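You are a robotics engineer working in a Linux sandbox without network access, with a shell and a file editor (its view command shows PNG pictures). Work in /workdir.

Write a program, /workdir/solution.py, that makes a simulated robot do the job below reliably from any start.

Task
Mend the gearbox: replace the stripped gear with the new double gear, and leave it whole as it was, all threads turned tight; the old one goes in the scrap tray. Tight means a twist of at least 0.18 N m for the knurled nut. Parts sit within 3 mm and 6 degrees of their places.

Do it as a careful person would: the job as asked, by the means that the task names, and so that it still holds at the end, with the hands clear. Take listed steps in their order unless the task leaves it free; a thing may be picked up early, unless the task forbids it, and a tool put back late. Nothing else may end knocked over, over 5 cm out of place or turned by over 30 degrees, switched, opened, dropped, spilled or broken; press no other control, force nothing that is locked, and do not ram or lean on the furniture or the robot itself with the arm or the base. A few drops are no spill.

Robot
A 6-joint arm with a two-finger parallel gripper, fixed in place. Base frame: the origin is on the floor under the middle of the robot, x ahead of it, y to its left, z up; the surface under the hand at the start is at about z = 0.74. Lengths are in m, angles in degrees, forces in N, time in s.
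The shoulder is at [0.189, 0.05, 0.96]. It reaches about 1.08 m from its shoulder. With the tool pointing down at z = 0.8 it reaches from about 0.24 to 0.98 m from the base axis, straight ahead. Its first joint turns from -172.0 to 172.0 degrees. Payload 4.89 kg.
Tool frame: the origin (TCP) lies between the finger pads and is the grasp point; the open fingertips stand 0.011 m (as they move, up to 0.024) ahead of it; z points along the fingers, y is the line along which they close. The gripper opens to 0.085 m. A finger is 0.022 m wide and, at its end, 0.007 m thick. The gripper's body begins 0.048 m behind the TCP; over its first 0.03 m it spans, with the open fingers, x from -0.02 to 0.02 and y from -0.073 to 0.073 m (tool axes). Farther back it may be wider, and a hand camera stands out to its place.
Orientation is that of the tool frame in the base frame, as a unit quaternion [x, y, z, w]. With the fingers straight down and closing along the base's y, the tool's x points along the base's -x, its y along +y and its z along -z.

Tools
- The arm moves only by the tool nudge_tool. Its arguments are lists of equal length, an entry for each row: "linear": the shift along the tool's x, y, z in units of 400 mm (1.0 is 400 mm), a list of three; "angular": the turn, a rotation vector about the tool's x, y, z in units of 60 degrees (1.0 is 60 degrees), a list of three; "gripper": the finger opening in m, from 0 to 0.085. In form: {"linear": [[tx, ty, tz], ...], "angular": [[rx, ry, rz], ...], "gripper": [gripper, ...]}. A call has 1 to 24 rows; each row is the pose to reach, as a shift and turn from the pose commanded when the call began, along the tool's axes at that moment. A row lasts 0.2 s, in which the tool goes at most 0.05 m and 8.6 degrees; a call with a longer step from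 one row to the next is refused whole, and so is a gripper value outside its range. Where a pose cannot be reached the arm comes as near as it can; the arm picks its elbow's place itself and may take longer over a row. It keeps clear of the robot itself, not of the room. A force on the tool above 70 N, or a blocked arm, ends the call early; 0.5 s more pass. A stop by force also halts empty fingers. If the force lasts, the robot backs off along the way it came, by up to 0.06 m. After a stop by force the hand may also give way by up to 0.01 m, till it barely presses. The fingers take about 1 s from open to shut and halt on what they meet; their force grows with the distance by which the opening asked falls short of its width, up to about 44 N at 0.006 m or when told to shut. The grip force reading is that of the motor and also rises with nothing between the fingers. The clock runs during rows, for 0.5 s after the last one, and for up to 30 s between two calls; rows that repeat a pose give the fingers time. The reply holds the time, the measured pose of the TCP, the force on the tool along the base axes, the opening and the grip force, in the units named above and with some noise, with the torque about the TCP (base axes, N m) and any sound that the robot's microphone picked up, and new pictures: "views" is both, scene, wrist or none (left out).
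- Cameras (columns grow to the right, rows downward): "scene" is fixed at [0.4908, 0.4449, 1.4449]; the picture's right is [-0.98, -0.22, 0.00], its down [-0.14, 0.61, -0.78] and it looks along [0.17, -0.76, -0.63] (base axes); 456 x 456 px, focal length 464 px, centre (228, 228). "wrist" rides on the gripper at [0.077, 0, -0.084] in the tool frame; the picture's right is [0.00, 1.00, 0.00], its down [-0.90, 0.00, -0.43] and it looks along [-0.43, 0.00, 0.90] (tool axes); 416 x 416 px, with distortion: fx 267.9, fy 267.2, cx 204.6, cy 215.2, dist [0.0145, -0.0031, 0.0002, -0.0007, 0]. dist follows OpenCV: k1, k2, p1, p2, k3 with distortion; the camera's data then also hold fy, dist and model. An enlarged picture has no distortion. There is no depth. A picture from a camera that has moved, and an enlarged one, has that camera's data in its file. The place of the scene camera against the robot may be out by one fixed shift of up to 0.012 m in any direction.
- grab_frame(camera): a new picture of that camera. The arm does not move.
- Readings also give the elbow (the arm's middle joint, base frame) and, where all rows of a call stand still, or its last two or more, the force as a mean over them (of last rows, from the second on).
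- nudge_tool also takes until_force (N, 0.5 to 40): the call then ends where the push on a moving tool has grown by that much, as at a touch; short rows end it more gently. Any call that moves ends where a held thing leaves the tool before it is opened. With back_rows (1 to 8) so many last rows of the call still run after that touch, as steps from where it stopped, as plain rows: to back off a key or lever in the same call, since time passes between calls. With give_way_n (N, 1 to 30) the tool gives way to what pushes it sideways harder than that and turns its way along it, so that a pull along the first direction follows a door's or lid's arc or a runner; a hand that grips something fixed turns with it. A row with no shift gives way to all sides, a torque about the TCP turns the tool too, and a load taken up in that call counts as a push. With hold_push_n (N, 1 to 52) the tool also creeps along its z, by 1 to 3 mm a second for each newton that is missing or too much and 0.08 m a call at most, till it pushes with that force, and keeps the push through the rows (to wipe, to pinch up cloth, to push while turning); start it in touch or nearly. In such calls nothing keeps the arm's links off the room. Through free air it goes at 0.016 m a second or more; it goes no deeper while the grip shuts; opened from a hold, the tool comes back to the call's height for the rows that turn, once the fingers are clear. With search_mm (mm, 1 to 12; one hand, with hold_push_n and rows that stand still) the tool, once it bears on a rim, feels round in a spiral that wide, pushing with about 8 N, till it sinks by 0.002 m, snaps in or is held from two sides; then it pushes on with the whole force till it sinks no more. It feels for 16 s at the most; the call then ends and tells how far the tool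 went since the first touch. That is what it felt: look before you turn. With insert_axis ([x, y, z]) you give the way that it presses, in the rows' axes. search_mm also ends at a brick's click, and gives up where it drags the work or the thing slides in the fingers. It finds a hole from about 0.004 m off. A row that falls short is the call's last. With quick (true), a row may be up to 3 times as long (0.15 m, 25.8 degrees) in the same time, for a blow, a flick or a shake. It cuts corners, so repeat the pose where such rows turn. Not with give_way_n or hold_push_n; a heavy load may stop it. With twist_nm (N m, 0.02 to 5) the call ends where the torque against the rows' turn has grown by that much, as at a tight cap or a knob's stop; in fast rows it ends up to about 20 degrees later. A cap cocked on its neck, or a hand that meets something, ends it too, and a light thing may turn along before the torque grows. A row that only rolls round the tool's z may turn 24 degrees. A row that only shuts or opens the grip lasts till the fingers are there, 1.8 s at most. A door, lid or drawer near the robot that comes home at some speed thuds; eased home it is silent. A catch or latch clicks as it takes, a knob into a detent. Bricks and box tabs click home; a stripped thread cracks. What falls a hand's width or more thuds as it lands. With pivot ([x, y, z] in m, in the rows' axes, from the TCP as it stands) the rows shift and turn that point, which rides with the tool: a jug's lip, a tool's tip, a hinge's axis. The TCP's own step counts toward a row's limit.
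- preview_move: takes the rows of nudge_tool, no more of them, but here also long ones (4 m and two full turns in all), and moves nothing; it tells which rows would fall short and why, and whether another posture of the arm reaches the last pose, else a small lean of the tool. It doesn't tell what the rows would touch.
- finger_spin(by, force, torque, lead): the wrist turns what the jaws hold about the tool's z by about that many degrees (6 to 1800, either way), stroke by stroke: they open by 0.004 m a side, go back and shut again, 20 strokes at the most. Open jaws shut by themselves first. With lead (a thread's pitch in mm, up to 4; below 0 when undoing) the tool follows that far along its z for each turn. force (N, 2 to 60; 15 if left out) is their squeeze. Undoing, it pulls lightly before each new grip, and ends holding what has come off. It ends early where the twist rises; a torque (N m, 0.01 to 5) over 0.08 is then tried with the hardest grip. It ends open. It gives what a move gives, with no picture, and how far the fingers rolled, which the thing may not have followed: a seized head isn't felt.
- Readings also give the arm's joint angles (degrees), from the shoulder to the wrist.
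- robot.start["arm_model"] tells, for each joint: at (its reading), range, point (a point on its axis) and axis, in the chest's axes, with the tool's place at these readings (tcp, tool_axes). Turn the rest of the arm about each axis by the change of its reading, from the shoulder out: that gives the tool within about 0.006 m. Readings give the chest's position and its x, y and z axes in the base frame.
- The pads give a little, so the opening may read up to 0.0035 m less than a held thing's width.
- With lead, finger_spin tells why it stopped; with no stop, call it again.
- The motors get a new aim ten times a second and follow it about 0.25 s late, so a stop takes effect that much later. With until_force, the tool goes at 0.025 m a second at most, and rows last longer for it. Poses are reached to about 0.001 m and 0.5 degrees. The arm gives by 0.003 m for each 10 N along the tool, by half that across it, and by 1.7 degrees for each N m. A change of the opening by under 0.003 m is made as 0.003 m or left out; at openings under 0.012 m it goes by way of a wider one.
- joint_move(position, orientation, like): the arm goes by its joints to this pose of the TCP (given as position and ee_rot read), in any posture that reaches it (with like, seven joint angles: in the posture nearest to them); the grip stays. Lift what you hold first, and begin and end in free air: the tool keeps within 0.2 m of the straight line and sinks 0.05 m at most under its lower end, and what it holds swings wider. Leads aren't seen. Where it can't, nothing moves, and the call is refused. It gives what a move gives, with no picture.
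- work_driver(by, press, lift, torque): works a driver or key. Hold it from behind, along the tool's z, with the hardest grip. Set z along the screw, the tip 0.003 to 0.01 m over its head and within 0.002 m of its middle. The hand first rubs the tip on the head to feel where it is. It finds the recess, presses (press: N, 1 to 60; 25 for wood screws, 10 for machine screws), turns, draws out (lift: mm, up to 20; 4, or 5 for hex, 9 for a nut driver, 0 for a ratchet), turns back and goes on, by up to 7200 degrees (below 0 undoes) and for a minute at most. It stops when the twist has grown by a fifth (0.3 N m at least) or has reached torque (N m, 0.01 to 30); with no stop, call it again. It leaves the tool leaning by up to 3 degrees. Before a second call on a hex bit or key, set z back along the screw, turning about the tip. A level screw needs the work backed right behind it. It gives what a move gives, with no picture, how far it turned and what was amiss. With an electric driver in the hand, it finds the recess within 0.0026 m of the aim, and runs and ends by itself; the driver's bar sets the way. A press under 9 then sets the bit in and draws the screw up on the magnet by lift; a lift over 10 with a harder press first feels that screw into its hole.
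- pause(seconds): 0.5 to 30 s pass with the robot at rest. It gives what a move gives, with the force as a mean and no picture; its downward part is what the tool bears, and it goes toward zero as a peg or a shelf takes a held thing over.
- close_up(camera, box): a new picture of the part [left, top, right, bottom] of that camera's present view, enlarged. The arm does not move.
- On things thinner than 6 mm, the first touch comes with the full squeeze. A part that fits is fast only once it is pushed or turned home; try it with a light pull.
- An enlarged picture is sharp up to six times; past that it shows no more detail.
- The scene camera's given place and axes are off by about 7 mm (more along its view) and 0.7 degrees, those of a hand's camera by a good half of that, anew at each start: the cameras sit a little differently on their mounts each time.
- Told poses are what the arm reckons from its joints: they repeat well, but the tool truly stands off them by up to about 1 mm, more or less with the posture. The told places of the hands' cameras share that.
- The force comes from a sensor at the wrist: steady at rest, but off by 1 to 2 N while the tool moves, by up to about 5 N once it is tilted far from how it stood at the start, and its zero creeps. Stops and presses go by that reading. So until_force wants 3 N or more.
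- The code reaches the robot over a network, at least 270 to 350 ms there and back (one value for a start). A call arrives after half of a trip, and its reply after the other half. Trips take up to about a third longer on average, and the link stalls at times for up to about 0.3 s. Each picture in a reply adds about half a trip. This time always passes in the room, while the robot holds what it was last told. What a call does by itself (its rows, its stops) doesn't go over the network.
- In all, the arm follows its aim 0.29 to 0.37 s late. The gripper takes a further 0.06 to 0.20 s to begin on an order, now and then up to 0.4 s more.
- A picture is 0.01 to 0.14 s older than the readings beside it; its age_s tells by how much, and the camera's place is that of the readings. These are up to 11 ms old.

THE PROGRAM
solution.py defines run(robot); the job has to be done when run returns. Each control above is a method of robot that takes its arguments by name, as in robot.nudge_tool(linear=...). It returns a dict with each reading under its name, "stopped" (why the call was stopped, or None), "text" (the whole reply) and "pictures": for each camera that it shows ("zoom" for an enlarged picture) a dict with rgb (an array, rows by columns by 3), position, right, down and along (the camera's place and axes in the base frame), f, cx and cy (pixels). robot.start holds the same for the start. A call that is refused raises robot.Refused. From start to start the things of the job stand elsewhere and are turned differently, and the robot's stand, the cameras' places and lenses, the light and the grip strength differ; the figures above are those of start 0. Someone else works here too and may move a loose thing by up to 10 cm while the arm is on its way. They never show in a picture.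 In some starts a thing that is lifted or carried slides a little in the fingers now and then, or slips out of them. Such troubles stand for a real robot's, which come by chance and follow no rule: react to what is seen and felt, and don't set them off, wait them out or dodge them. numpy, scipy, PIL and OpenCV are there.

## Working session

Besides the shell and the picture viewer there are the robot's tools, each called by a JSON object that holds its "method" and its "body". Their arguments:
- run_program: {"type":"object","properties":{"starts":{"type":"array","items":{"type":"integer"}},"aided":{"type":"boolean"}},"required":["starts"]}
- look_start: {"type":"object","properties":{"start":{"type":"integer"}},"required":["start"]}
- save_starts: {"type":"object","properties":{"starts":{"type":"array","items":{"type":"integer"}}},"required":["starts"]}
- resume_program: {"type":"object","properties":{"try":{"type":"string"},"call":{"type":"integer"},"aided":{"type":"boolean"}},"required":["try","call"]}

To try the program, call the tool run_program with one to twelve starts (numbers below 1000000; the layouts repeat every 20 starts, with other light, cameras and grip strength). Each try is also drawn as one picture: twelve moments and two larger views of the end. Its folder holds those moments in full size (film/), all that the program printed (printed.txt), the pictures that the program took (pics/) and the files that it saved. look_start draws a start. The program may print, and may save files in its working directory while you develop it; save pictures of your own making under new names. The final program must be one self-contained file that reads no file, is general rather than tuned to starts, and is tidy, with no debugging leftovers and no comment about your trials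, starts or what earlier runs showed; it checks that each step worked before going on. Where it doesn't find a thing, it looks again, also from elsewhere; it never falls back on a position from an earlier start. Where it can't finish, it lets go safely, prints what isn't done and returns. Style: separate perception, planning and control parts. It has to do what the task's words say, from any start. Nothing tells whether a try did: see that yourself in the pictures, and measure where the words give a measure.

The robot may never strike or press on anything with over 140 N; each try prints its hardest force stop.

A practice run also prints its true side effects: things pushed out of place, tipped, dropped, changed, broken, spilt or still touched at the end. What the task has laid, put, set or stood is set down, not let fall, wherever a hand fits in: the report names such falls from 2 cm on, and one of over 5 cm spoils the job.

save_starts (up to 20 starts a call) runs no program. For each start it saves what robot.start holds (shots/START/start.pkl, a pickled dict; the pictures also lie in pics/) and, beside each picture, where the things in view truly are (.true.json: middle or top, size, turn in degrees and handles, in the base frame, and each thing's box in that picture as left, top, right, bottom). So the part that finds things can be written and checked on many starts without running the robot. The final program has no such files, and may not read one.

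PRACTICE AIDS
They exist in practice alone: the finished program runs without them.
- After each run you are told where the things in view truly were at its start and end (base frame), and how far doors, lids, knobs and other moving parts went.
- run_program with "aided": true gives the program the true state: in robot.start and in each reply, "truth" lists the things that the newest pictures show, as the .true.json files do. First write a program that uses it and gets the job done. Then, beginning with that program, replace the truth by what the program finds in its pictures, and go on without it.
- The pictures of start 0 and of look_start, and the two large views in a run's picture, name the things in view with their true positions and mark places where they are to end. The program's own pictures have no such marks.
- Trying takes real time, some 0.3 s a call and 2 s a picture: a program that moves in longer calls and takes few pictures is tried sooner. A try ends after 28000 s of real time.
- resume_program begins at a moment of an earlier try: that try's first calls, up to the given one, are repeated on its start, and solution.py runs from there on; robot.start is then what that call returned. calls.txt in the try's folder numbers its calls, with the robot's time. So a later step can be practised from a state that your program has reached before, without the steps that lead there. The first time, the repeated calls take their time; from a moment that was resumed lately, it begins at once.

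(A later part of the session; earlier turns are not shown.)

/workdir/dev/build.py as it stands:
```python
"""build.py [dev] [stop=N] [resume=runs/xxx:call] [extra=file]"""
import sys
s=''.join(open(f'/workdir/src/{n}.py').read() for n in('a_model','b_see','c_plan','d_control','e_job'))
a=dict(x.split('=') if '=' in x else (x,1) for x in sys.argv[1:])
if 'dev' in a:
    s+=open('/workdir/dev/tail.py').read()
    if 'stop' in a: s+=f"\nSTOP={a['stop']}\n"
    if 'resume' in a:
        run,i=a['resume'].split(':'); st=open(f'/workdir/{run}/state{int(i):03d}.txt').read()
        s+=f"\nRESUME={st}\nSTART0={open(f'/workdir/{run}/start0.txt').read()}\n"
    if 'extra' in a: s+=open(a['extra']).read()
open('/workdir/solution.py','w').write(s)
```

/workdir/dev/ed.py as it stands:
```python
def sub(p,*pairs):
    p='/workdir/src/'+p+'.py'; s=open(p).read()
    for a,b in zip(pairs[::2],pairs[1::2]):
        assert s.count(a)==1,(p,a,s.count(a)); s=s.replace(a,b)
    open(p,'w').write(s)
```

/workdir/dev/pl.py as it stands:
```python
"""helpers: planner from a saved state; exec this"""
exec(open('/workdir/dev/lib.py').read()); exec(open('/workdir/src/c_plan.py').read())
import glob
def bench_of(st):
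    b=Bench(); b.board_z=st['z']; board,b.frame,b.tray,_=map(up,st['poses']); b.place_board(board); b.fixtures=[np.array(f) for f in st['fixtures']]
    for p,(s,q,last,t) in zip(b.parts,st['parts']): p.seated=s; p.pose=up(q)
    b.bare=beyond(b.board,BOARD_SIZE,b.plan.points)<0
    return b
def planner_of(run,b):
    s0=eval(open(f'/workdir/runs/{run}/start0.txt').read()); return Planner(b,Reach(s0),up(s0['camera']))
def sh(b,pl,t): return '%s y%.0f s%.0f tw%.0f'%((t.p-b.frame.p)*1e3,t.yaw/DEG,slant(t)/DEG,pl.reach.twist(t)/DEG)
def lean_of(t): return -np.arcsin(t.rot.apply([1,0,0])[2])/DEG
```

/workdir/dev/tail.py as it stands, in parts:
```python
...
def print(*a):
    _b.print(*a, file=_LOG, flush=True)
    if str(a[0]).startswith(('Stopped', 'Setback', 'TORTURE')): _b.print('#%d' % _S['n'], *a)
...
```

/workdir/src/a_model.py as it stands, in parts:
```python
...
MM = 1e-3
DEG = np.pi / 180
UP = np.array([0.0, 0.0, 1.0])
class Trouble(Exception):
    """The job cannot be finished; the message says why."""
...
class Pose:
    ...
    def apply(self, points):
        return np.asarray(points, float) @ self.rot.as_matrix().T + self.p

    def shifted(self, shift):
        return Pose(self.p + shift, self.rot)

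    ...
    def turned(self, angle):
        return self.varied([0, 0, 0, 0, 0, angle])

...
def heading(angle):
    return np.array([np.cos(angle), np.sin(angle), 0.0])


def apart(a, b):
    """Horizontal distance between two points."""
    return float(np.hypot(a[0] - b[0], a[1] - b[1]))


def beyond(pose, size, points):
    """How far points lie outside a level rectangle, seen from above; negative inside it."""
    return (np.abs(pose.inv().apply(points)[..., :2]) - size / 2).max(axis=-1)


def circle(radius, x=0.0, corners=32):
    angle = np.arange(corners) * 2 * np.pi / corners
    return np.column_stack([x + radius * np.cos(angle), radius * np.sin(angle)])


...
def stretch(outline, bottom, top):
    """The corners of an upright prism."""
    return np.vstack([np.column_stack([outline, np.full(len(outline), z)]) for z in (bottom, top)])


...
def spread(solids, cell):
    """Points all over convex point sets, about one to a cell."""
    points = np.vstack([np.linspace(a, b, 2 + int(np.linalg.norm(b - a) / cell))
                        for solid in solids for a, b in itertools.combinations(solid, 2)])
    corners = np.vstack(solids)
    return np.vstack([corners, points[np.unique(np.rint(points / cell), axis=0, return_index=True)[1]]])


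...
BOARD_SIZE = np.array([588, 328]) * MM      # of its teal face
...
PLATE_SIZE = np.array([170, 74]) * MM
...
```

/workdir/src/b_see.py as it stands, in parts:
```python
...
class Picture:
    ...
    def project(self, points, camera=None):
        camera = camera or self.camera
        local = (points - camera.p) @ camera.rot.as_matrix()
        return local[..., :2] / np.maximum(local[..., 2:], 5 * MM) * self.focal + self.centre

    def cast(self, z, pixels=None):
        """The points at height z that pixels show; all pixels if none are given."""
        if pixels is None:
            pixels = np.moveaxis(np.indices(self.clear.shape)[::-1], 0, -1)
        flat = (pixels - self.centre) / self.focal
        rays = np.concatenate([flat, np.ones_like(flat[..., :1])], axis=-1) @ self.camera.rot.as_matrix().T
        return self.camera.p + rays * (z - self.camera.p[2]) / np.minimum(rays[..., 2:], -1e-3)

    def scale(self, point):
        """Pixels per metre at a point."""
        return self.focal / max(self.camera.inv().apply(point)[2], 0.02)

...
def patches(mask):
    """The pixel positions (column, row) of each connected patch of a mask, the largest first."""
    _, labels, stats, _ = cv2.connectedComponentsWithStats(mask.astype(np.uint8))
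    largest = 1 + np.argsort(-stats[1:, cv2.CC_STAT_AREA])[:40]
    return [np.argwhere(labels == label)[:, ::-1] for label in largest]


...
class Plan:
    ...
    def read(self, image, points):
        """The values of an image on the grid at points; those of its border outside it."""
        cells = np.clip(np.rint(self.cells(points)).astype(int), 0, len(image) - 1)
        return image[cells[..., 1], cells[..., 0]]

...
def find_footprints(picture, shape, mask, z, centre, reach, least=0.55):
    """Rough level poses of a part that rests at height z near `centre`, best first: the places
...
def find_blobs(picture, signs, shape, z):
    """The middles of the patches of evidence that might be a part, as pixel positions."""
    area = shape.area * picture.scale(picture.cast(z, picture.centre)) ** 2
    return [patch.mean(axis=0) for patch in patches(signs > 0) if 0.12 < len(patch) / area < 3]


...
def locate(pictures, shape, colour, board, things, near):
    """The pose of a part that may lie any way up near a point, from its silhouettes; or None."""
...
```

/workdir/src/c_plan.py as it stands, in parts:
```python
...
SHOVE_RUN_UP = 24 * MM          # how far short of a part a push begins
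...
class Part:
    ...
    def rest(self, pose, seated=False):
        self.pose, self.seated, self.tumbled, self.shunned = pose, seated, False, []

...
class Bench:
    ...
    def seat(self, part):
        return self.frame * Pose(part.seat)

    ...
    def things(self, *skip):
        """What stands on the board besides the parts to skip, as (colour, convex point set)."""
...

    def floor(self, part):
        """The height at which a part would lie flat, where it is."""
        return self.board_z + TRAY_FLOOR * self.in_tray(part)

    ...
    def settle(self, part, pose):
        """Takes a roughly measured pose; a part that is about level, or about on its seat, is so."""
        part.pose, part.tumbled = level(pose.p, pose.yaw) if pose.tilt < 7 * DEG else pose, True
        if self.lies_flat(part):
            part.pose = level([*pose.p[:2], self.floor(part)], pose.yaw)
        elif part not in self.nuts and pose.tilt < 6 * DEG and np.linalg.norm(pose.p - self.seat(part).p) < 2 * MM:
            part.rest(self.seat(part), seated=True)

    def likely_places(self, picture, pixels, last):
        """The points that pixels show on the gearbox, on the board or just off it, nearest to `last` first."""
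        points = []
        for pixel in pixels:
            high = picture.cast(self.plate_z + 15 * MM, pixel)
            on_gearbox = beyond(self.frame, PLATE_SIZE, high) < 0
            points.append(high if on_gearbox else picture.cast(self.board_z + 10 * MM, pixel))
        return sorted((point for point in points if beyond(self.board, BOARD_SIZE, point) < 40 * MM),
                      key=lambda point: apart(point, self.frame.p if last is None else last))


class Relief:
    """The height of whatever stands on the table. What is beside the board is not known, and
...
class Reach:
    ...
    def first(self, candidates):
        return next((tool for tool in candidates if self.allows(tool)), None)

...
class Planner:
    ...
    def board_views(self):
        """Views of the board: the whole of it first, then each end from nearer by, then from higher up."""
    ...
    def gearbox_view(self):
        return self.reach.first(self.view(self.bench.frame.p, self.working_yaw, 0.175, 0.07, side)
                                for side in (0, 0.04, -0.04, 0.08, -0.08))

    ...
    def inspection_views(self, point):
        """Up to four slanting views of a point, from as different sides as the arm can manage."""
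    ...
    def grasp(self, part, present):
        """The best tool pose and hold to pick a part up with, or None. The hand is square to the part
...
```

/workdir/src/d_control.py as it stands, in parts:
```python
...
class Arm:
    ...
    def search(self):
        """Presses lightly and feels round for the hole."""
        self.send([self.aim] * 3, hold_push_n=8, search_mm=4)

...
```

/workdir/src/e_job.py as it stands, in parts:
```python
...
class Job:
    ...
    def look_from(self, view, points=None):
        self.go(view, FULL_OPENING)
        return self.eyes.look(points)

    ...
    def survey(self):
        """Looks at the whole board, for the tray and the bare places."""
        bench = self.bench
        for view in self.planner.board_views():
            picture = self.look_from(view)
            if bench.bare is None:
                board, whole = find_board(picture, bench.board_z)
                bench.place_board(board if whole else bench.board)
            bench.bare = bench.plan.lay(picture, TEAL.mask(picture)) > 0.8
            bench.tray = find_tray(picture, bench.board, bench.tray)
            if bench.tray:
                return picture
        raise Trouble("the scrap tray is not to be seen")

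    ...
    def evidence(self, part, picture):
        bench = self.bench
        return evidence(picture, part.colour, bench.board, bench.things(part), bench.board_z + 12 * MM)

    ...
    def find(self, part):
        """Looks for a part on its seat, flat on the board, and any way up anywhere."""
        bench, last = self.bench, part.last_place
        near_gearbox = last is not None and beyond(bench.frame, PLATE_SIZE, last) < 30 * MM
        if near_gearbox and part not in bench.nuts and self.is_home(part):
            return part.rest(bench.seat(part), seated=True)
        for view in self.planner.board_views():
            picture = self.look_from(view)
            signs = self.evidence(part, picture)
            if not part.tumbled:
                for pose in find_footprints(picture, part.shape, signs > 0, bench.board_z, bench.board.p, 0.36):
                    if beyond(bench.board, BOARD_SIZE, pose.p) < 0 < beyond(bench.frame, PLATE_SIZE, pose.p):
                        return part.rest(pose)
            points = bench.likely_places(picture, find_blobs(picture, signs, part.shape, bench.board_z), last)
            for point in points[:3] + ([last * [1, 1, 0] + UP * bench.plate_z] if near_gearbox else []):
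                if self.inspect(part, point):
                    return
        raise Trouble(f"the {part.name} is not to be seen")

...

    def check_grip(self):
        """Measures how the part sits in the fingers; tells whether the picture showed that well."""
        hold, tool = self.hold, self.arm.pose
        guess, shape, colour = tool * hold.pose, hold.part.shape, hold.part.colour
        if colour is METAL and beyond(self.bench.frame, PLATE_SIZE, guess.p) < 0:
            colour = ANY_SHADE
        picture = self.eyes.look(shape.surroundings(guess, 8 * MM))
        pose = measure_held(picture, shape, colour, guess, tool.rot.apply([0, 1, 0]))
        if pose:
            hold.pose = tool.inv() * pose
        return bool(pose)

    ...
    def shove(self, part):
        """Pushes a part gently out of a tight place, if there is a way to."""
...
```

View /workdir/dev/m.png

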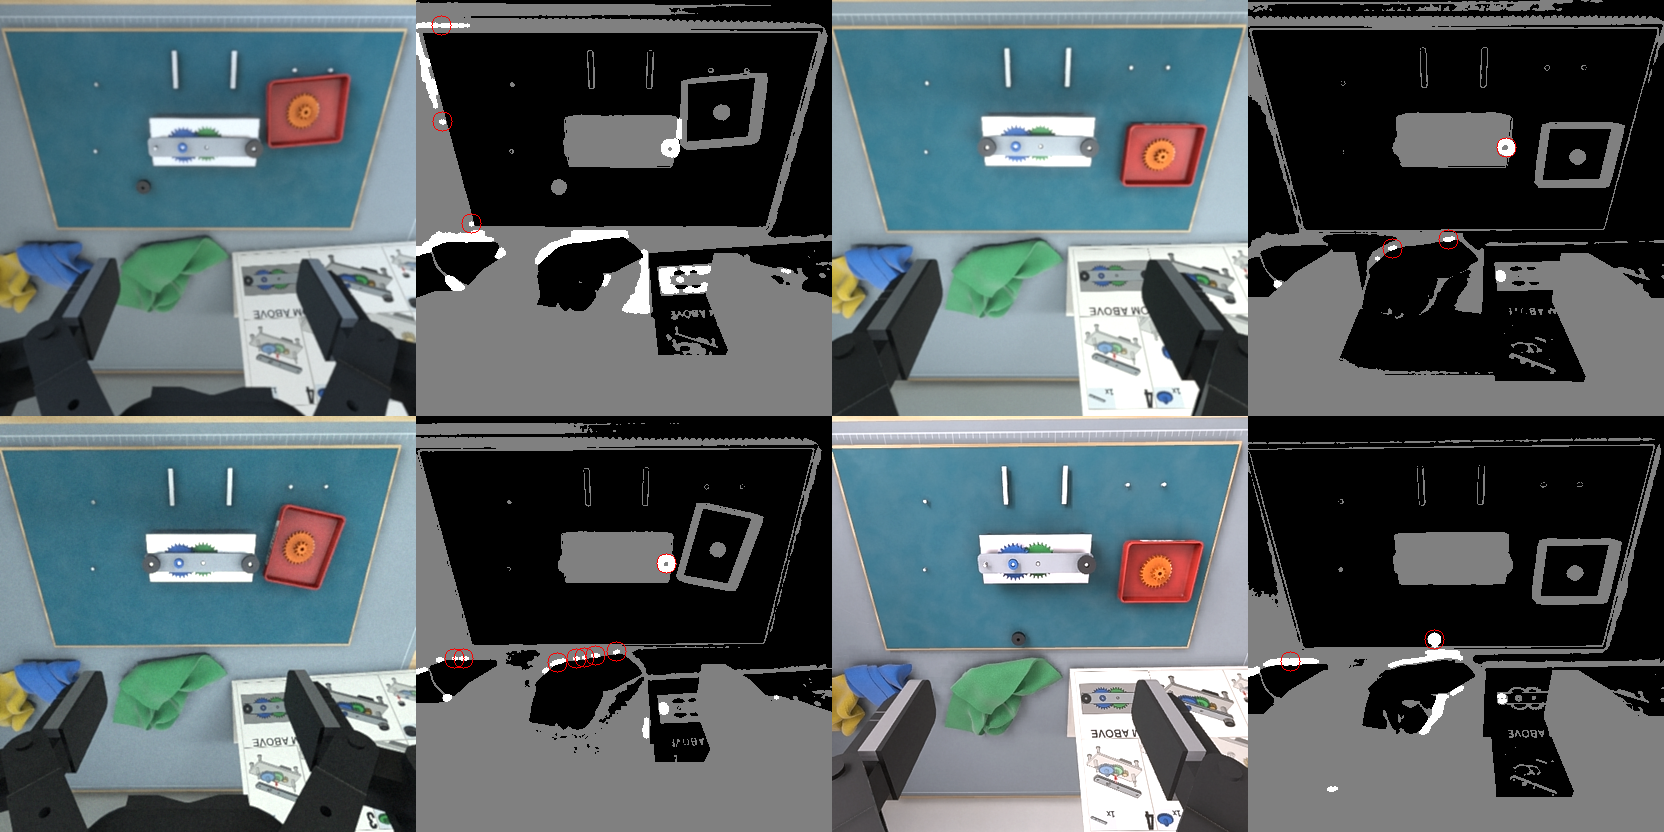

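```bash
cd /workdir; cat > /tmp/e4.py <<'EOF'
exec(open('/workdir/dev/ed.py').read())
sub('b_see','''    area = shape.area * picture.scale(picture.cast(z, picture.centre)) ** 2
    return [patch.mean(axis=0) for patch in patches(signs > 0) if 0.12 < len(patch) / area < 3]''',
'''    found = [(patch.mean(axis=0), len(patch)) for patch in patches(signs > 0)]
    return [pixel for pixel, size in found if 0.12 < size / picture.scale(picture.cast(z, pixel)) ** 2 / shape.area < 3]''')
sub('c_plan','''        """The points that pixels show on the gearbox, on the board or just off it, nearest to `last` first."""''',
'''        """The points that pixels show on the gearbox or the board, nearest to `last` first; then those just off it."""''',
'''                      key=lambda point: apart(point, self.frame.p if last is None else last))''',
'''                      key=lambda point: (beyond(self.board, BOARD_SIZE, point) > 0,
                                         apart(point, self.frame.p if last is None else last)))''',
'''    def floor(self, part):''','''    def buries(self, point):
        """Whether the middle of a part at a point would be in the gearbox's plate, or under it."""
        return beyond(self.frame, PLATE_SIZE, point) < 0 and point[2] < self.plate_z + 2 * MM

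    def floor(self, part):''')
s=open('/workdir/src/e_job.py').read()
a=s.index('        for view in self.planner.board_views():\n            picture = self.look_from(view)\n            signs'); b=s.index('    def check_grip(')
s=s[:a]+'''        tried = []
        for view in self.planner.board_views():
            picture = self.look_from(view)
            signs = self.evidence(part, picture)
            flat = [pose for pose in find_footprints(picture, part.shape, signs > 0, bench.board_z, bench.board.p, 0.36)
                    if beyond(bench.board, BOARD_SIZE, pose.p) < 0 < beyond(bench.frame, PLATE_SIZE, pose.p)]
            if flat and not part.tumbled:
                return part.rest(flat[0])
            pixels = find_blobs(picture, signs, part.shape, bench.board_z)
            points = bench.likely_places(picture, pixels or [picture.project(pose.p) for pose in flat], last)
            points.sort(key=lambda point: sum(apart(point, other) < 15 * MM for other in tried))
            for point in points[:3] + ([last * [1, 1, 0] + UP * bench.plate_z] if near_gearbox else []):
                tried.append(point)
                if self.inspect(part, point):
                    return
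        raise Trouble(f"the {part.name} is not to be seen")

    def inspect(self, part, point):
        """Looks at a point from several sides; tells whether that showed how the part lies there."""
        bench = self.bench
        around = stretch(circle(part.shape.radius + 25 * MM), -15 * MM, 25 * MM) + point
        pictures = [self.look_from(view, around) for view in self.planner.inspection_views(point)]
        pose = len(pictures) > 1 and locate(pictures, part.shape, part.colour, bench.board, bench.things(part), point)
        if not pose or bench.buries(pose.apply(UP * part.shape.waist)):
            return False
        bench.settle(part, pose)
        return True

'''+s[b:]
s=s.replace('''            pixels = find_blobs(picture, signs, part.shape, bench.board_z)
            points = bench.likely_places(picture, pixels or [picture.project(pose.p) for pose in flat], last)
            points.sort(''','''            points = bench.likely_places(picture, find_blobs(picture, signs, part.shape, bench.board_z), last)
            points += [pose.p for pose in flat if all(apart(pose.p, point) > 15 * MM for point in points)]
            points.sort(''')
open('/workdir/src/e_job.py','w').write(s)
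EOF
python3 /tmp/e4.py;  python3 dev/t13.py '01[89]_start*' | head -3;  python3 dev/tl.py '01[5-9]_start*' > /tmp/tl_after.txt 2>&1; python3 - <<'EOF'
import re
A=open('/tmp/tl_before.txt').read().split('\n');B=open('/tmp/tl_after.txt').read().split('\n')
n=0
for a,b in zip(A,B):
    if not a: continue
    x=a.split(' | '); y=b.split(' | ')
    pa,pb=x[2].rsplit(' ',1)[0],y[2].rsplit(' ',1)[0]
    ta,tb=re.search(r'tilt (\d+)',pa),re.search(r'tilt (\d+)',pb)
    if (ta is None)!=(tb is None) or (ta and abs(int(ta[1])-int(tb[1]))>4): print(x[0],'|',pa,'|',pb)
    else: n+=1
print('same',n)
EOF
```

```text
bearing bridge 27 hit 27 false/pic 0.37 max 1 | footprint hit 0 false 0 [] []
knurled nut 64 hit 64 false/pic 2.23 max 6 | footprint hit 64 false 0 [] []
knurled nut seated 8 hit 8 false/pic 3.25 max 7 | footprint hit 0 false 2 [] ['019_start34/fit052.pkl', '019_start35/fit052.pkl']
019_start42:5 knurled | NO TRUTH tilt 72 | None
same 147
```

```bash
cd /workdir; cat > /tmp/e5.py <<'EOF'
exec(open('/workdir/dev/ed.py').read())
sub('e_job','''            points = bench.likely_places(picture, find_blobs(picture, signs, part.shape, bench.board_z), last)
            points += [pose.p for pose in flat if all(apart(pose.p, point) > 15 * MM for point in points)]
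''','''            blobs = bench.likely_places(picture, find_blobs(picture, signs, part.shape, bench.board_z), last)
            points = [pose.p + UP * part.shape.waist for pose in flat]
            points += [blob for blob in blobs if all(apart(blob, point) > 15 * MM for point in points)]
''')
EOF
python3 /tmp/e5.py; ls runs/019_start42/state2*; python3 dev/build.py dev resume=runs/019_start42:237
```

```text
runs/019_start42/state225.txt
runs/019_start42/state237.txt
runs/019_start42/state282.txt
runs/019_start42/state298.txt
```

{"method": "resume_program", "body": {"try": "019_start42", "call": 237}}

```text
start 42: the program ran to its end; ended at 1331 s after 46 calls; force stops 0; side effects: none; picture: runs/020_start42/film.png
truly, at the start (base frame, m): double gear middle [0.683, -0.711, 0.76], turned -56.0 degrees; output gear middle [0.635, -0.533, 0.811], turned -90.0 degrees; bearing bridge middle [0.635, -0.5, 0.814], turned -90.0 degrees; knurled nut middle [0.635, -0.427, 0.825], turned -90.0 degrees; knurled nut middle [0.635, -0.573, 0.825], turned -90.0 degrees; stripped gear middle [0.635, -0.496, 0.798], turned -90.0 degrees; scrap tray top [0.66, -0.295, 0.754], turned -90.0 degrees; motor pinion middle [0.635, -0.46, 0.791], turned to 0.0 degrees (shut 0.0, open 360.0); gearbox frame middle [0.635, -0.5, 0.788], turned -90.0 degrees
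truly, at the end (base frame, m): double gear middle [0.634, -0.496, 0.798], turned -132.0 degrees; output gear middle [0.634, -0.532, 0.811], turned 175.0 degrees; bearing bridge middle [0.634, -0.5, 0.814], turned -90.0 degrees; knurled nut middle [0.635, -0.427, 0.825], turned -23.0 degrees; knurled nut middle [0.635, -0.573, 0.825], turned -153.0 degrees; stripped gear middle [0.661, -0.295, 0.764], turned -126.0 degrees; scrap tray top [0.66, -0.295, 0.754], turned -90.0 degrees; gearbox frame middle [0.635, -0.5, 0.788], turned -90.0 degrees; gearbox project board middle [0.645, -0.5, 0.749], turned -90.0 degrees; scrap tray middle [0.66, -0.295, 0.763], turned -90.0 degrees
truly, parts that move: motor pinion turns from 0 (shut) to 360 (open) degrees: 0 at the start, 0 to 0 on the way, 0 at the end
real 993 calls 283 t 1331.3
```

```bash
cd /workdir; grep -h "does not lie\|did not come" -A40 runs/01[89]_start*/log.txt | grep -m40 "stock" | head -0; cat > dev/t15.py <<'EOF'
"""Monte Carlo: displaced parts; t15.py GLOB N"""
exec(open('/workdir/dev/pl.py').read())
from multiprocessing import Pool
items=[]
for run in sorted(glob.glob('/workdir/runs/'+sys.argv[1])):
    for f in sorted(glob.glob(run+'/state*.txt')):
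        st=eval(open(f).read())
        items.append((run[14:],f,st['left']))
TARGET={7:5,6:3,5:2,4:1,3:0}   # steps left at the sight -> part taken next
def one(a):
    (run,f,left),seed=a; st=eval(open(f).read()); b=bench_of(st); rng=np.random.default_rng(seed)
    if any(q.pose is None for q in b.parts): 
        for q in b.parts:
            if q.pose is None: q.rest(b.seat(q),True)
    q=b.parts[TARGET[left]]
    if q.seated or b.tray is None: return None
    pl=planner_of(run,b); rel=Relief(b,q); body=spread(q.shape.bulk,4*MM)
    for _ in range(200):
        P=q.pose.shifted(heading(rng.uniform(0,7))*rng.uniform(.04,.1)).turned(rng.uniform(-.5,.5))
        pts=P.apply(body)
        if rel.plan.read(rel.grown,pts)[:,2].max()<b.board_z+1*MM and beyond(b.board,BOARD_SIZE+12*MM,pts).max()<0: break
    else: return None
    q.rest(P); now=pl.gearbox_view(); out=[]
    for k in range(4):
        g=pl.grasp(q,now)
        if g: out.append('grasp' if g[1].square else 'regrasp'); break
        s=pl.shove(q)
        if not s: out.append('NONE'); break
        d=s[1].p-s[0].p; L=np.linalg.norm(d); q.shunned.append(s[0].yaw); q.pose=q.pose.shifted(d/L*(L-0.6*SHOVE_RUN_UP)); out.append('shove')
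    return q.name,' '.join(out),run,((P.p-b.frame.p)*1e3).round(),round(P.yaw/DEG)
if __name__=='__main__':
    rng=np.random.default_rng(int(sys.argv[3]) if len(sys.argv)>3 else 0); items=[i for i in items if i[2] in TARGET]
    R=[r for r in Pool(2).map(one,[(items[rng.integers(len(items))],s) for s in range(int(sys.argv[2]))],1) if r]
    import collections; print(collections.Counter((r[0],r[1]) for r in R))
    for r in R:
        if not r[1].endswith('grasp'): print(r)
EOF
time timeout 570 python3 dev/t15.py '01[89]_start*' 300
```

```text
Counter({('knurled nut', 'grasp'): 91, ('output gear', 'grasp'): 82, ('bearing bridge', 'grasp'): 46, ('new double gear', 'grasp'): 40, ('bearing bridge', 'regrasp'): 17, ('new double gear', 'regrasp'): 15, ('knurled nut', 'regrasp'): 6, ('bearing bridge', 'shove grasp'): 1, ('knurled nut', 'shove shove NONE'): 1, ('bearing bridge', 'shove regrasp'): 1})
('knurled nut', 'shove shove NONE', '018_start25', array([ 28., 115., -35.]), -104)
real	1m48.052s
user	3m28.591s
sys	0m3.075s
```

```bash
cd /workdir; python3 dev/build.py dev
```

```text
(no output)
```

{"method": "run_program", "body": {"starts": [44,45,46,47,48,49,50,51,52,53,54,55]}}

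```text
start 44: the program ran to its end; ended at 1272 s after 241 calls; force stops 0; side effects: none; picture: runs/021_start44/film.png
truly, at the start (base frame, m): double gear middle [0.63, -0.648, 0.76], turned 14.0 degrees; output gear middle [0.635, -0.433, 0.811], turned -90.0 degrees; bearing bridge middle [0.635, -0.4, 0.814], turned -90.0 degrees; knurled nut middle [0.635, -0.327, 0.825], turned -90.0 degrees; knurled nut middle [0.635, -0.473, 0.825], turned -90.0 degrees; stripped gear middle [0.635, -0.396, 0.798], turned -90.0 degrees; scrap tray top [0.66, -0.195, 0.754], turned -90.0 degrees; scrap tray middle [0.66, -0.195, 0.763], turned -90.0 degrees; motor pinion middle [0.635, -0.36, 0.791], turned to 0.0 degrees (shut 0.0, open 360.0); gearbox frame middle [0.635, -0.4, 0.788], turned -90.0 degrees; gearbox project board middle [0.645, -0.4, 0.749], turned -90.0 degrees
truly, at the end (base frame, m): double gear middle [0.634, -0.396, 0.798], turned -49.0 degrees; output gear middle [0.634, -0.432, 0.811], turned 156.0 degrees; bearing bridge middle [0.634, -0.4, 0.814], turned -91.0 degrees; knurled nut middle [0.635, -0.327, 0.825], turned 156.0 degrees; knurled nut middle [0.633, -0.473, 0.825], turned 177.0 degrees; stripped gear middle [0.661, -0.194, 0.764], turned -126.0 degrees; scrap tray top [0.66, -0.195, 0.754], turned -90.0 degrees; motor pinion middle [0.635, -0.36, 0.791], turned to 0.0 degrees (shut 0.0, open 360.0); gearbox frame middle [0.634, -0.4, 0.788], turned -91.0 degrees; gearbox project board middle [0.645, -0.4, 0.749], turned -90.0 degrees; scrap tray middle [0.66, -0.195, 0.763], turned -90.0 degrees
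truly, parts that move: motor pinion turns from 0 (shut) to 360 (open) degrees: 0 at the start, 0 to 0 on the way, 0 at the end
real 1065 calls 241 t 1271.8

start 45: the program ran to its end; ended at 1381 s after 288 calls; force stops 0; side effects: none; picture: runs/021_start45/film.png
truly, at the start (base frame, m): double gear middle [0.55, -0.819, 0.76], turned -90.0 degrees; output gear middle [0.535, -0.583, 0.811], turned -90.0 degrees; bearing bridge middle [0.535, -0.55, 0.814], turned -90.0 degrees; knurled nut middle [0.535, -0.477, 0.825], turned -90.0 degrees; knurled nut middle [0.535, -0.623, 0.825], turned -90.0 degrees; stripped gear middle [0.535, -0.546, 0.798], turned -90.0 degrees; scrap tray top [0.49, -0.388, 0.754], turned 95.0 degrees; motor pinion middle [0.535, -0.51, 0.791], turned to 0.0 degrees (shut 0.0, open 360.0); scrap tray middle [0.49, -0.388, 0.763], turned 95.0 degrees; gearbox frame middle [0.535, -0.55, 0.788], turned -90.0 degrees
truly, at the end (base frame, m): double gear middle [0.535, -0.546, 0.798], turned -159.0 degrees; output gear middle [0.535, -0.582, 0.811], turned 172.0 degrees; bearing bridge middle [0.535, -0.55, 0.814], turned -90.0 degrees; knurled nut middle [0.535, -0.477, 0.825], turned -21.0 degrees; knurled nut middle [0.535, -0.623, 0.825], turned 153.0 degrees; stripped gear middle [0.491, -0.388, 0.764], turned -126.0 degrees; scrap tray top [0.49, -0.388, 0.754], turned 95.0 degrees; gearbox frame middle [0.535, -0.55, 0.788], turned -90.0 degrees; gearbox project board middle [0.545, -0.55, 0.749], turned -90.0 degrees; scrap tray middle [0.49, -0.388, 0.763], turned 95.0 degrees
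truly, parts that move: motor pinion turns from 0 (shut) to 360 (open) degrees: 0 at the start, 0 to 0 on the way, -0 at the end
#186 Setback: the part has left the fingers.
real 1168 calls 288 t 1381.1

start 46: the program ran to its end; ended at 1341 s after 257 calls; force stops 0; side effects: none; picture: runs/021_start46/film.png
truly, at the start (base frame, m): double gear middle [0.622, -0.724, 0.76], turned -80.0 degrees; output gear middle [0.635, -0.583, 0.811], turned -90.0 degrees; bearing bridge middle [0.635, -0.55, 0.814], turned -90.0 degrees; knurled nut middle [0.635, -0.477, 0.825], turned -90.0 degrees; knurled nut middle [0.635, -0.623, 0.825], turned -90.0 degrees; stripped gear middle [0.635, -0.546, 0.798], turned -90.0 degrees; scrap tray top [0.66, -0.345, 0.754], turned -90.0 degrees; scrap tray middle [0.66, -0.345, 0.763], turned -90.0 degrees; motor pinion middle [0.635, -0.51, 0.791], turned to 0.0 degrees (shut 0.0, open 360.0); gearbox frame middle [0.635, -0.55, 0.788], turned -90.0 degrees
truly, at the end (base frame, m): double gear middle [0.635, -0.546, 0.798], turned 159.0 degrees; output gear middle [0.635, -0.583, 0.811], turned -159.0 degrees; bearing bridge middle [0.635, -0.55, 0.814], turned -90.0 degrees; knurled nut middle [0.635, -0.477, 0.825], turned -22.0 degrees; knurled nut middle [0.635, -0.623, 0.825], turned -162.0 degrees; stripped gear middle [0.66, -0.346, 0.764], turned -126.0 degrees; scrap tray top [0.66, -0.345, 0.754], turned -90.0 degrees; motor pinion middle [0.635, -0.51, 0.791], turned to 0.0 degrees (shut 0.0, open 360.0); gearbox frame middle [0.635, -0.55, 0.788], turned -90.0 degrees; gearbox project board middle [0.645, -0.55, 0.749], turned -90.0 degrees; scrap tray middle [0.66, -0.345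, 0.763], turned -90.0 degrees
truly, parts that move: motor pinion turns from 0 (shut) to 360 (open) degrees: 0 at the start, 0 to 0 on the way, 0 at the end
real 1120 calls 257 t 1340.6

start 47: the program ran to its end; ended at 1305 s after 278 calls; force stops 0; side effects: none; picture: runs/021_start47/film.png
truly, at the start (base frame, m): double gear middle [0.451, -0.777, 0.76], turned 12.0 degrees; output gear middle [0.435, -0.533, 0.811], turned -90.0 degrees; bearing bridge middle [0.435, -0.5, 0.814], turned -90.0 degrees; knurled nut middle [0.435, -0.427, 0.825], turned -90.0 degrees; knurled nut middle [0.435, -0.573, 0.825], turned -90.0 degrees; stripped gear middle [0.435, -0.496, 0.798], turned -90.0 degrees; scrap tray top [0.46, -0.295, 0.754], turned -90.0 degrees
truly, at the end (base frame, m): double gear middle [0.434, -0.497, 0.798], turned -48.0 degrees; output gear middle [0.435, -0.533, 0.811], turned 116.0 degrees; bearing bridge middle [0.435, -0.5, 0.814], turned -90.0 degrees; knurled nut middle [0.434, -0.427, 0.825], turned 156.0 degrees; knurled nut middle [0.434, -0.573, 0.825], turned 158.0 degrees; stripped gear middle [0.46, -0.294, 0.764], turned -126.0 degrees; scrap tray top [0.46, -0.295, 0.754], turned -90.0 degrees; gearbox frame middle [0.434, -0.5, 0.788], turned -90.0 degrees; gearbox project board middle [0.445, -0.5, 0.749], turned -90.0 degrees; scrap tray middle [0.46, -0.295, 0.763], turned -90.0 degrees
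truly, parts that move: motor pinion turns from 0 (shut) to 360 (open) degrees: 0 at the start, 0 to 0 on the way, 0 at the end
#138 Setback: the output gear does not lie as it did.
#155 Setback: the part has left the fingers.
real 1087 calls 278 t 1304.5

start 48: the program ran to its end; ended at 1342 s after 261 calls; force stops 0; side effects: none; picture: runs/021_start48/film.png
truly, at the start (base frame, m): double gear middle [0.715, -0.778, 0.76], turned -22.0 degrees; output gear middle [0.635, -0.583, 0.811], turned -90.0 degrees; bearing bridge middle [0.635, -0.55, 0.814], turned -90.0 degrees; knurled nut middle [0.635, -0.477, 0.825], turned -90.0 degrees; knurled nut middle [0.635, -0.623, 0.825], turned -90.0 degrees; stripped gear middle [0.635, -0.546, 0.798], turned -90.0 degrees; scrap tray top [0.614, -0.385, 0.754], turned 84.0 degrees; control knob middle [0.741, -0.013, 0.752], turned -90.0 degrees; control knob middle [0.741, 0.043, 0.752], turned -90.0 degrees; fuse middle [0.795, -0.022, 0.753], turned -90.0 degrees; relay middle [0.807, 0.043, 0.761], turned -75.0 degrees; fuse middle [0.837, -0.022, 0.753], turned -90.0 degrees; scrap tray middle [0.614, -0.385, 0.763], turned 84.0 degrees
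truly, at the end (base frame, m): double gear middle [0.635, -0.546, 0.798], turned -90.0 degrees; output gear middle [0.635, -0.582, 0.811], turned 174.0 degrees; bearing bridge middle [0.635, -0.55, 0.814], turned -90.0 degrees; knurled nut middle [0.635, -0.477, 0.825], turned -31.0 degrees; knurled nut middle [0.635, -0.623, 0.825], turned -120.0 degrees; stripped gear middle [0.613, -0.387, 0.764], turned -126.0 degrees; scrap tray top [0.614, -0.385, 0.754], turned 84.0 degrees; gearbox frame middle [0.635, -0.55, 0.788], turned -90.0 degrees; gearbox project board middle [0.645, -0.55, 0.749], turned -90.0 degrees; scrap tray middle [0.614, -0.385, 0.763], turned 84.0 degrees
truly, parts that move: motor pinion turns from 0 (shut) to 360 (open) degrees: 0 at the start, 0 to 0 on the way, -0 at the end
real 1138 calls 261 t 1342.2

start 49: the program ran to its end; ended at 1311 s after 250 calls; force stops 0; side effects: none; picture: runs/021_start49/film.png
truly, at the start (base frame, m): double gear middle [0.387, -0.708, 0.76], turned -33.0 degrees; output gear middle [0.435, -0.533, 0.811], turned -90.0 degrees; bearing bridge middle [0.435, -0.5, 0.814], turned -90.0 degrees; knurled nut middle [0.435, -0.427, 0.825], turned -90.0 degrees; knurled nut middle [0.435, -0.573, 0.825], turned -90.0 degrees; stripped gear middle [0.435, -0.496, 0.798], turned -90.0 degrees; scrap tray top [0.46, -0.295, 0.754], turned -90.0 degrees; motor pinion middle [0.435, -0.46, 0.791], turned to 0.0 degrees (shut 0.0, open 360.0); gearbox frame middle [0.435, -0.5, 0.788], turned -90.0 degrees; gearbox project board middle [0.445, -0.5, 0.749], turned -90.0 degrees; scrap tray middle [0.46, -0.295, 0.763], turned -90.0 degrees
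truly, at the end (base frame, m): double gear middle [0.435, -0.497, 0.798], turned -131.0 degrees; output gear middle [0.435, -0.533, 0.811], turned 175.0 degrees; bearing bridge middle [0.436, -0.5, 0.814], turned -90.0 degrees; knurled nut middle [0.435, -0.427, 0.825], turned -21.0 degrees; knurled nut middle [0.435, -0.573, 0.825], turned 156.0 degrees; stripped gear middle [0.462, -0.292, 0.764], turned -126.0 degrees; scrap tray top [0.46, -0.295, 0.754], turned -90.0 degrees; gearbox frame middle [0.435, -0.5, 0.788], turned -90.0 degrees; gearbox project board middle [0.445, -0.5, 0.749], turned -90.0 degrees; scrap tray middle [0.46, -0.295, 0.763], turned -90.0 degrees
truly, parts that move: motor pinion turns from 0 (shut) to 360 (open) degrees: 0 at the start, 0 to 0 on the way, 0 at the end
#138 Setback: the output gear does not lie as it did.
real 1128 calls 250 t 1311.1

start 50: the program ran to its end; ended at 1232 s after 239 calls; force stops 0; side effects: none; picture: runs/021_start50/film.png
truly, at the start (base frame, m): double gear middle [0.6, -0.542, 0.76], turned 99.0 degrees; output gear middle [0.535, -0.383, 0.811], turned -90.0 degrees; bearing bridge middle [0.535, -0.35, 0.814], turned -90.0 degrees; knurled nut middle [0.535, -0.277, 0.825], turned -90.0 degrees; knurled nut middle [0.535, -0.423, 0.825], turned -90.0 degrees; stripped gear middle [0.535, -0.346, 0.798], turned -90.0 degrees; scrap tray top [0.56, -0.145, 0.754], turned -90.0 degrees; gearbox frame middle [0.535, -0.35, 0.788], turned -90.0 degrees; gearbox project board middle [0.545, -0.35, 0.749], turned -90.0 degrees
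truly, at the end (base frame, m): double gear middle [0.535, -0.346, 0.798], turned 21.0 degrees; output gear middle [0.535, -0.383, 0.811], turned -174.0 degrees; bearing bridge middle [0.534, -0.35, 0.814], turned -90.0 degrees; knurled nut middle [0.535, -0.277, 0.825], turned 156.0 degrees; knurled nut middle [0.535, -0.423, 0.825], turned 178.0 degrees; stripped gear middle [0.563, -0.145, 0.764], turned -126.0 degrees; scrap tray top [0.56, -0.145, 0.754], turned -90.0 degrees; gearbox frame middle [0.535, -0.35, 0.788], turned -90.0 degrees; gearbox project board middle [0.545, -0.35, 0.749], turned -90.0 degrees; scrap tray middle [0.56, -0.145, 0.763], turned -90.0 degrees
truly, parts that move: motor pinion turns from 0 (shut) to 360 (open) degrees: 0 at the start, 0 to 0 on the way, 0 at the end
real 1053 calls 239 t 1231.9

start 51: the program ran to its end; ended at 1304 s after 257 calls; force stops 0; side effects: none; picture: runs/021_start51/film.png
truly, at the start (base frame, m): double gear middle [0.692, -0.683, 0.76], turned 82.0 degrees; output gear middle [0.585, -0.533, 0.811], turned -90.0 degrees; bearing bridge middle [0.585, -0.5, 0.814], turned -90.0 degrees; knurled nut middle [0.585, -0.427, 0.825], turned -90.0 degrees; knurled nut middle [0.585, -0.573, 0.825], turned -90.0 degrees; stripped gear middle [0.585, -0.496, 0.798], turned -90.0 degrees; scrap tray top [0.61, -0.295, 0.754], turned -90.0 degrees; scrap tray middle [0.61, -0.295, 0.763], turned -90.0 degrees
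truly, at the end (base frame, m): double gear middle [0.585, -0.496, 0.798], turned -21.0 degrees; output gear middle [0.585, -0.533, 0.811], turned 174.0 degrees; bearing bridge middle [0.585, -0.5, 0.814], turned -90.0 degrees; knurled nut middle [0.585, -0.427, 0.825], turned -29.0 degrees; knurled nut middle [0.585, -0.573, 0.825], turned -146.0 degrees; stripped gear middle [0.609, -0.294, 0.764], turned -126.0 degrees; scrap tray top [0.61, -0.295, 0.754], turned -90.0 degrees; motor pinion middle [0.585, -0.46, 0.791], turned to -0.0 degrees (shut 0.0, open 360.0); gearbox frame middle [0.585, -0.5, 0.788], turned -90.0 degrees; gearbox project board middle [0.595, -0.5, 0.749], turned -90.0 degrees; scrap tray middle [0.61, -0.295, 0.763], turned -90.0 degrees
truly, parts that move: motor pinion turns from 0 (shut) to 360 (open) degrees: 0 at the start, 0 to 0 on the way, -0 at the end
real 1109 calls 257 t 1303.9

start 52: the program ran to its end; ended at 1359 s after 275 calls; force stops 0; side effects: none; picture: runs/021_start52/film.png
truly, at the start (base frame, m): double gear middle [0.573, -0.6, 0.76], turned -71.0 degrees; output gear middle [0.635, -0.433, 0.811], turned -90.0 degrees; bearing bridge middle [0.635, -0.4, 0.814], turned -90.0 degrees; knurled nut middle [0.635, -0.327, 0.825], turned -90.0 degrees; knurled nut middle [0.635, -0.473, 0.825], turned -90.0 degrees; stripped gear middle [0.635, -0.396, 0.798], turned -90.0 degrees; scrap tray top [0.66, -0.195, 0.754], turned -90.0 degrees; scrap tray middle [0.66, -0.195, 0.763], turned -90.0 degrees; control knob middle [0.741, 0.137, 0.752], turned -90.0 degrees; fuse middle [0.795, 0.128, 0.753], turned -90.0 degrees; fuse middle [0.837, 0.128, 0.753], turned -90.0 degrees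; control knob middle [0.741, 0.193, 0.752], turned -90.0 degrees; gearbox leaflet middle [0.984, -0.122, 0.873], turned -89.0 degrees; gearbox frame middle [0.635, -0.4, 0.788], turned -90.0 degrees; relay middle [0.807, 0.193, 0.761], turned -75.0 degrees; gearbox project board middle [0.645, -0.4, 0.749], turned -90.0 degrees
truly, at the end (base frame, m): double gear middle [0.635, -0.397, 0.798], turned -159.0 degrees; output gear middle [0.635, -0.433, 0.811], turned -174.0 degrees; bearing bridge middle [0.635, -0.4, 0.814], turned -90.0 degrees; knurled nut middle [0.635, -0.327, 0.825], turned 148.0 degrees; knurled nut middle [0.634, -0.473, 0.825], turned 180.0 degrees; stripped gear middle [0.662, -0.193, 0.764], turned -126.0 degrees; scrap tray top [0.66, -0.195, 0.754], turned -90.0 degrees; gearbox frame middle [0.634, -0.4, 0.788], turned -90.0 degrees; gearbox project board middle [0.645, -0.4, 0.749], turned -90.0 degrees; scrap tray middle [0.66, -0.195, 0.763], turned -90.0 degrees
truly, parts that move: motor pinion turns from 0 (shut) to 360 (open) degrees: 0 at the start, 0 to 0 on the way, 0 at the end
#162 Setback: the fingers met something at the bearing bridge.
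real 1127 calls 275 t 1359.3

start 53: the program ran to its end; ended at 1790 s after 462 calls; force stops 0; side effects: none; picture: runs/021_start53/film.png
truly, at the start (base frame, m): double gear middle [0.555, -0.647, 0.761], turned 3.0 degrees; output gear middle [0.635, -0.483, 0.811], turned -90.0 degrees; bearing bridge middle [0.635, -0.45, 0.814], turned -90.0 degrees; knurled nut middle [0.635, -0.377, 0.825], turned -90.0 degrees; knurled nut middle [0.635, -0.523, 0.825], turned -90.0 degrees; stripped gear middle [0.635, -0.446, 0.798], turned -90.0 degrees; scrap tray top [0.66, -0.245, 0.754], turned -90.0 degrees; motor pinion middle [0.635, -0.41, 0.791], turned to -0.0 degrees (shut 0.0, open 360.0); gearbox frame middle [0.635, -0.45, 0.788], turned -90.0 degrees; gearbox project board middle [0.645, -0.45, 0.749], turned -90.0 degrees; scrap tray middle [0.66, -0.245, 0.763], turned -90.0 degrees
truly, at the end (base frame, m): double gear middle [0.635, -0.446, 0.798], turned -90.0 degrees; output gear middle [0.635, -0.483, 0.811], turned -173.0 degrees; bearing bridge middle [0.635, -0.45, 0.814], turned -90.0 degrees; knurled nut middle [0.635, -0.377, 0.825], turned 154.0 degrees; knurled nut middle [0.634, -0.523, 0.825], turned -102.0 degrees; stripped gear middle [0.66, -0.245, 0.764], turned -126.0 degrees; scrap tray top [0.66, -0.245, 0.754], turned -90.0 degrees; gearbox frame middle [0.635, -0.45, 0.788], turned -90.0 degrees; gearbox project board middle [0.645, -0.45, 0.749], turned -90.0 degrees; scrap tray middle [0.66, -0.245, 0.763], turned -90.0 degrees
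truly, parts that move: motor pinion turns from 0 (shut) to 360 (open) degrees: -0 at the start, -0 to -0 on the way, 0 at the end
#215 Setback: the knurled nut did not come into the grip.
#247 Setback: the arm did not get where it was sent (out of reach).
#346 Setback: the arm did not get where it was sent (out of reach).
#412 Setback: the arm did not get where it was sent (out of reach).
real 1370 calls 462 t 1789.5

start 54: the program ran to its end; ended at 1232 s after 242 calls; force stops 0; side effects: none; picture: runs/021_start54/film.png
truly, at the start (base frame, m): double gear middle [0.497, -0.517, 0.76], turned -29.0 degrees; output gear middle [0.535, -0.383, 0.811], turned -90.0 degrees; bearing bridge middle [0.535, -0.35, 0.814], turned -90.0 degrees; knurled nut middle [0.535, -0.277, 0.825], turned -90.0 degrees; knurled nut middle [0.535, -0.423, 0.825], turned -90.0 degrees; stripped gear middle [0.535, -0.346, 0.798], turned -90.0 degrees; scrap tray top [0.56, -0.145, 0.754], turned -90.0 degrees; motor pinion middle [0.535, -0.31, 0.791], turned to 0.0 degrees (shut 0.0, open 360.0); gearbox frame middle [0.535, -0.35, 0.788], turned -90.0 degrees; gearbox project board middle [0.545, -0.35, 0.749], turned -90.0 degrees
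truly, at the end (base frame, m): double gear middle [0.535, -0.346, 0.798], turned -90.0 degrees; output gear middle [0.535, -0.383, 0.811], turned 173.0 degrees; bearing bridge middle [0.535, -0.35, 0.814], turned -90.0 degrees; knurled nut middle [0.535, -0.277, 0.825], turned 154.0 degrees; knurled nut middle [0.535, -0.423, 0.825], turned 179.0 degrees; stripped gear middle [0.563, -0.144, 0.764], turned -126.0 degrees; scrap tray top [0.56, -0.145, 0.754], turned -90.0 degrees; motor pinion middle [0.535, -0.31, 0.791], turned to 0.0 degrees (shut 0.0, open 360.0); gearbox frame middle [0.535, -0.35, 0.788], turned -90.0 degrees; gearbox project board middle [0.545, -0.35, 0.749], turned -90.0 degrees; scrap tray middle [0.56, -0.145, 0.763], turned -90.0 degrees
truly, parts that move: motor pinion turns from 0 (shut) to 360 (open) degrees: 0 at the start, 0 to 0 on the way, 0 at the end
real 1037 calls 242 t 1231.8

start 55: the program ran to its end; ended at 1365 s after 274 calls; force stops 0; side effects: none; picture: runs/021_start55/film.png
truly, at the start (base frame, m): double gear middle [0.609, -0.543, 0.76], turned 66.0 degrees; output gear middle [0.585, -0.433, 0.811], turned -90.0 degrees; bearing bridge middle [0.585, -0.4, 0.814], turned -90.0 degrees; knurled nut middle [0.585, -0.327, 0.825], turned -90.0 degrees; knurled nut middle [0.585, -0.473, 0.825], turned -90.0 degrees; stripped gear middle [0.585, -0.396, 0.798], turned -90.0 degrees; scrap tray top [0.572, -0.233, 0.754], turned -11.0 degrees; gearbox frame middle [0.585, -0.4, 0.788], turned -90.0 degrees; motor pinion middle [0.585, -0.36, 0.791], turned to 0.0 degrees (shut 0.0, open 360.0); gearbox project board middle [0.595, -0.4, 0.749], turned -90.0 degrees
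truly, at the end (base frame, m): double gear middle [0.584, -0.396, 0.798], turned 20.0 degrees; output gear middle [0.584, -0.433, 0.811], turned -174.0 degrees; bearing bridge middle [0.584, -0.4, 0.814], turned -90.0 degrees; knurled nut middle [0.585, -0.327, 0.825], turned 153.0 degrees; knurled nut middle [0.584, -0.473, 0.825], turned -148.0 degrees; stripped gear middle [0.571, -0.235, 0.764], turned -126.0 degrees; scrap tray top [0.572, -0.233, 0.754], turned -11.0 degrees; gearbox frame middle [0.585, -0.4, 0.788], turned -90.0 degrees; gearbox project board middle [0.595, -0.4, 0.749], turned -90.0 degrees; scrap tray middle [0.572, -0.233, 0.763], turned -11.0 degrees
truly, parts that move: motor pinion turns from 0 (shut) to 360 (open) degrees: 0 at the start, 0 to 0 on the way, 0 at the end
#162 Setback: the fingers met something at the bearing bridge.
real 1177 calls 274 t 1365.0
```

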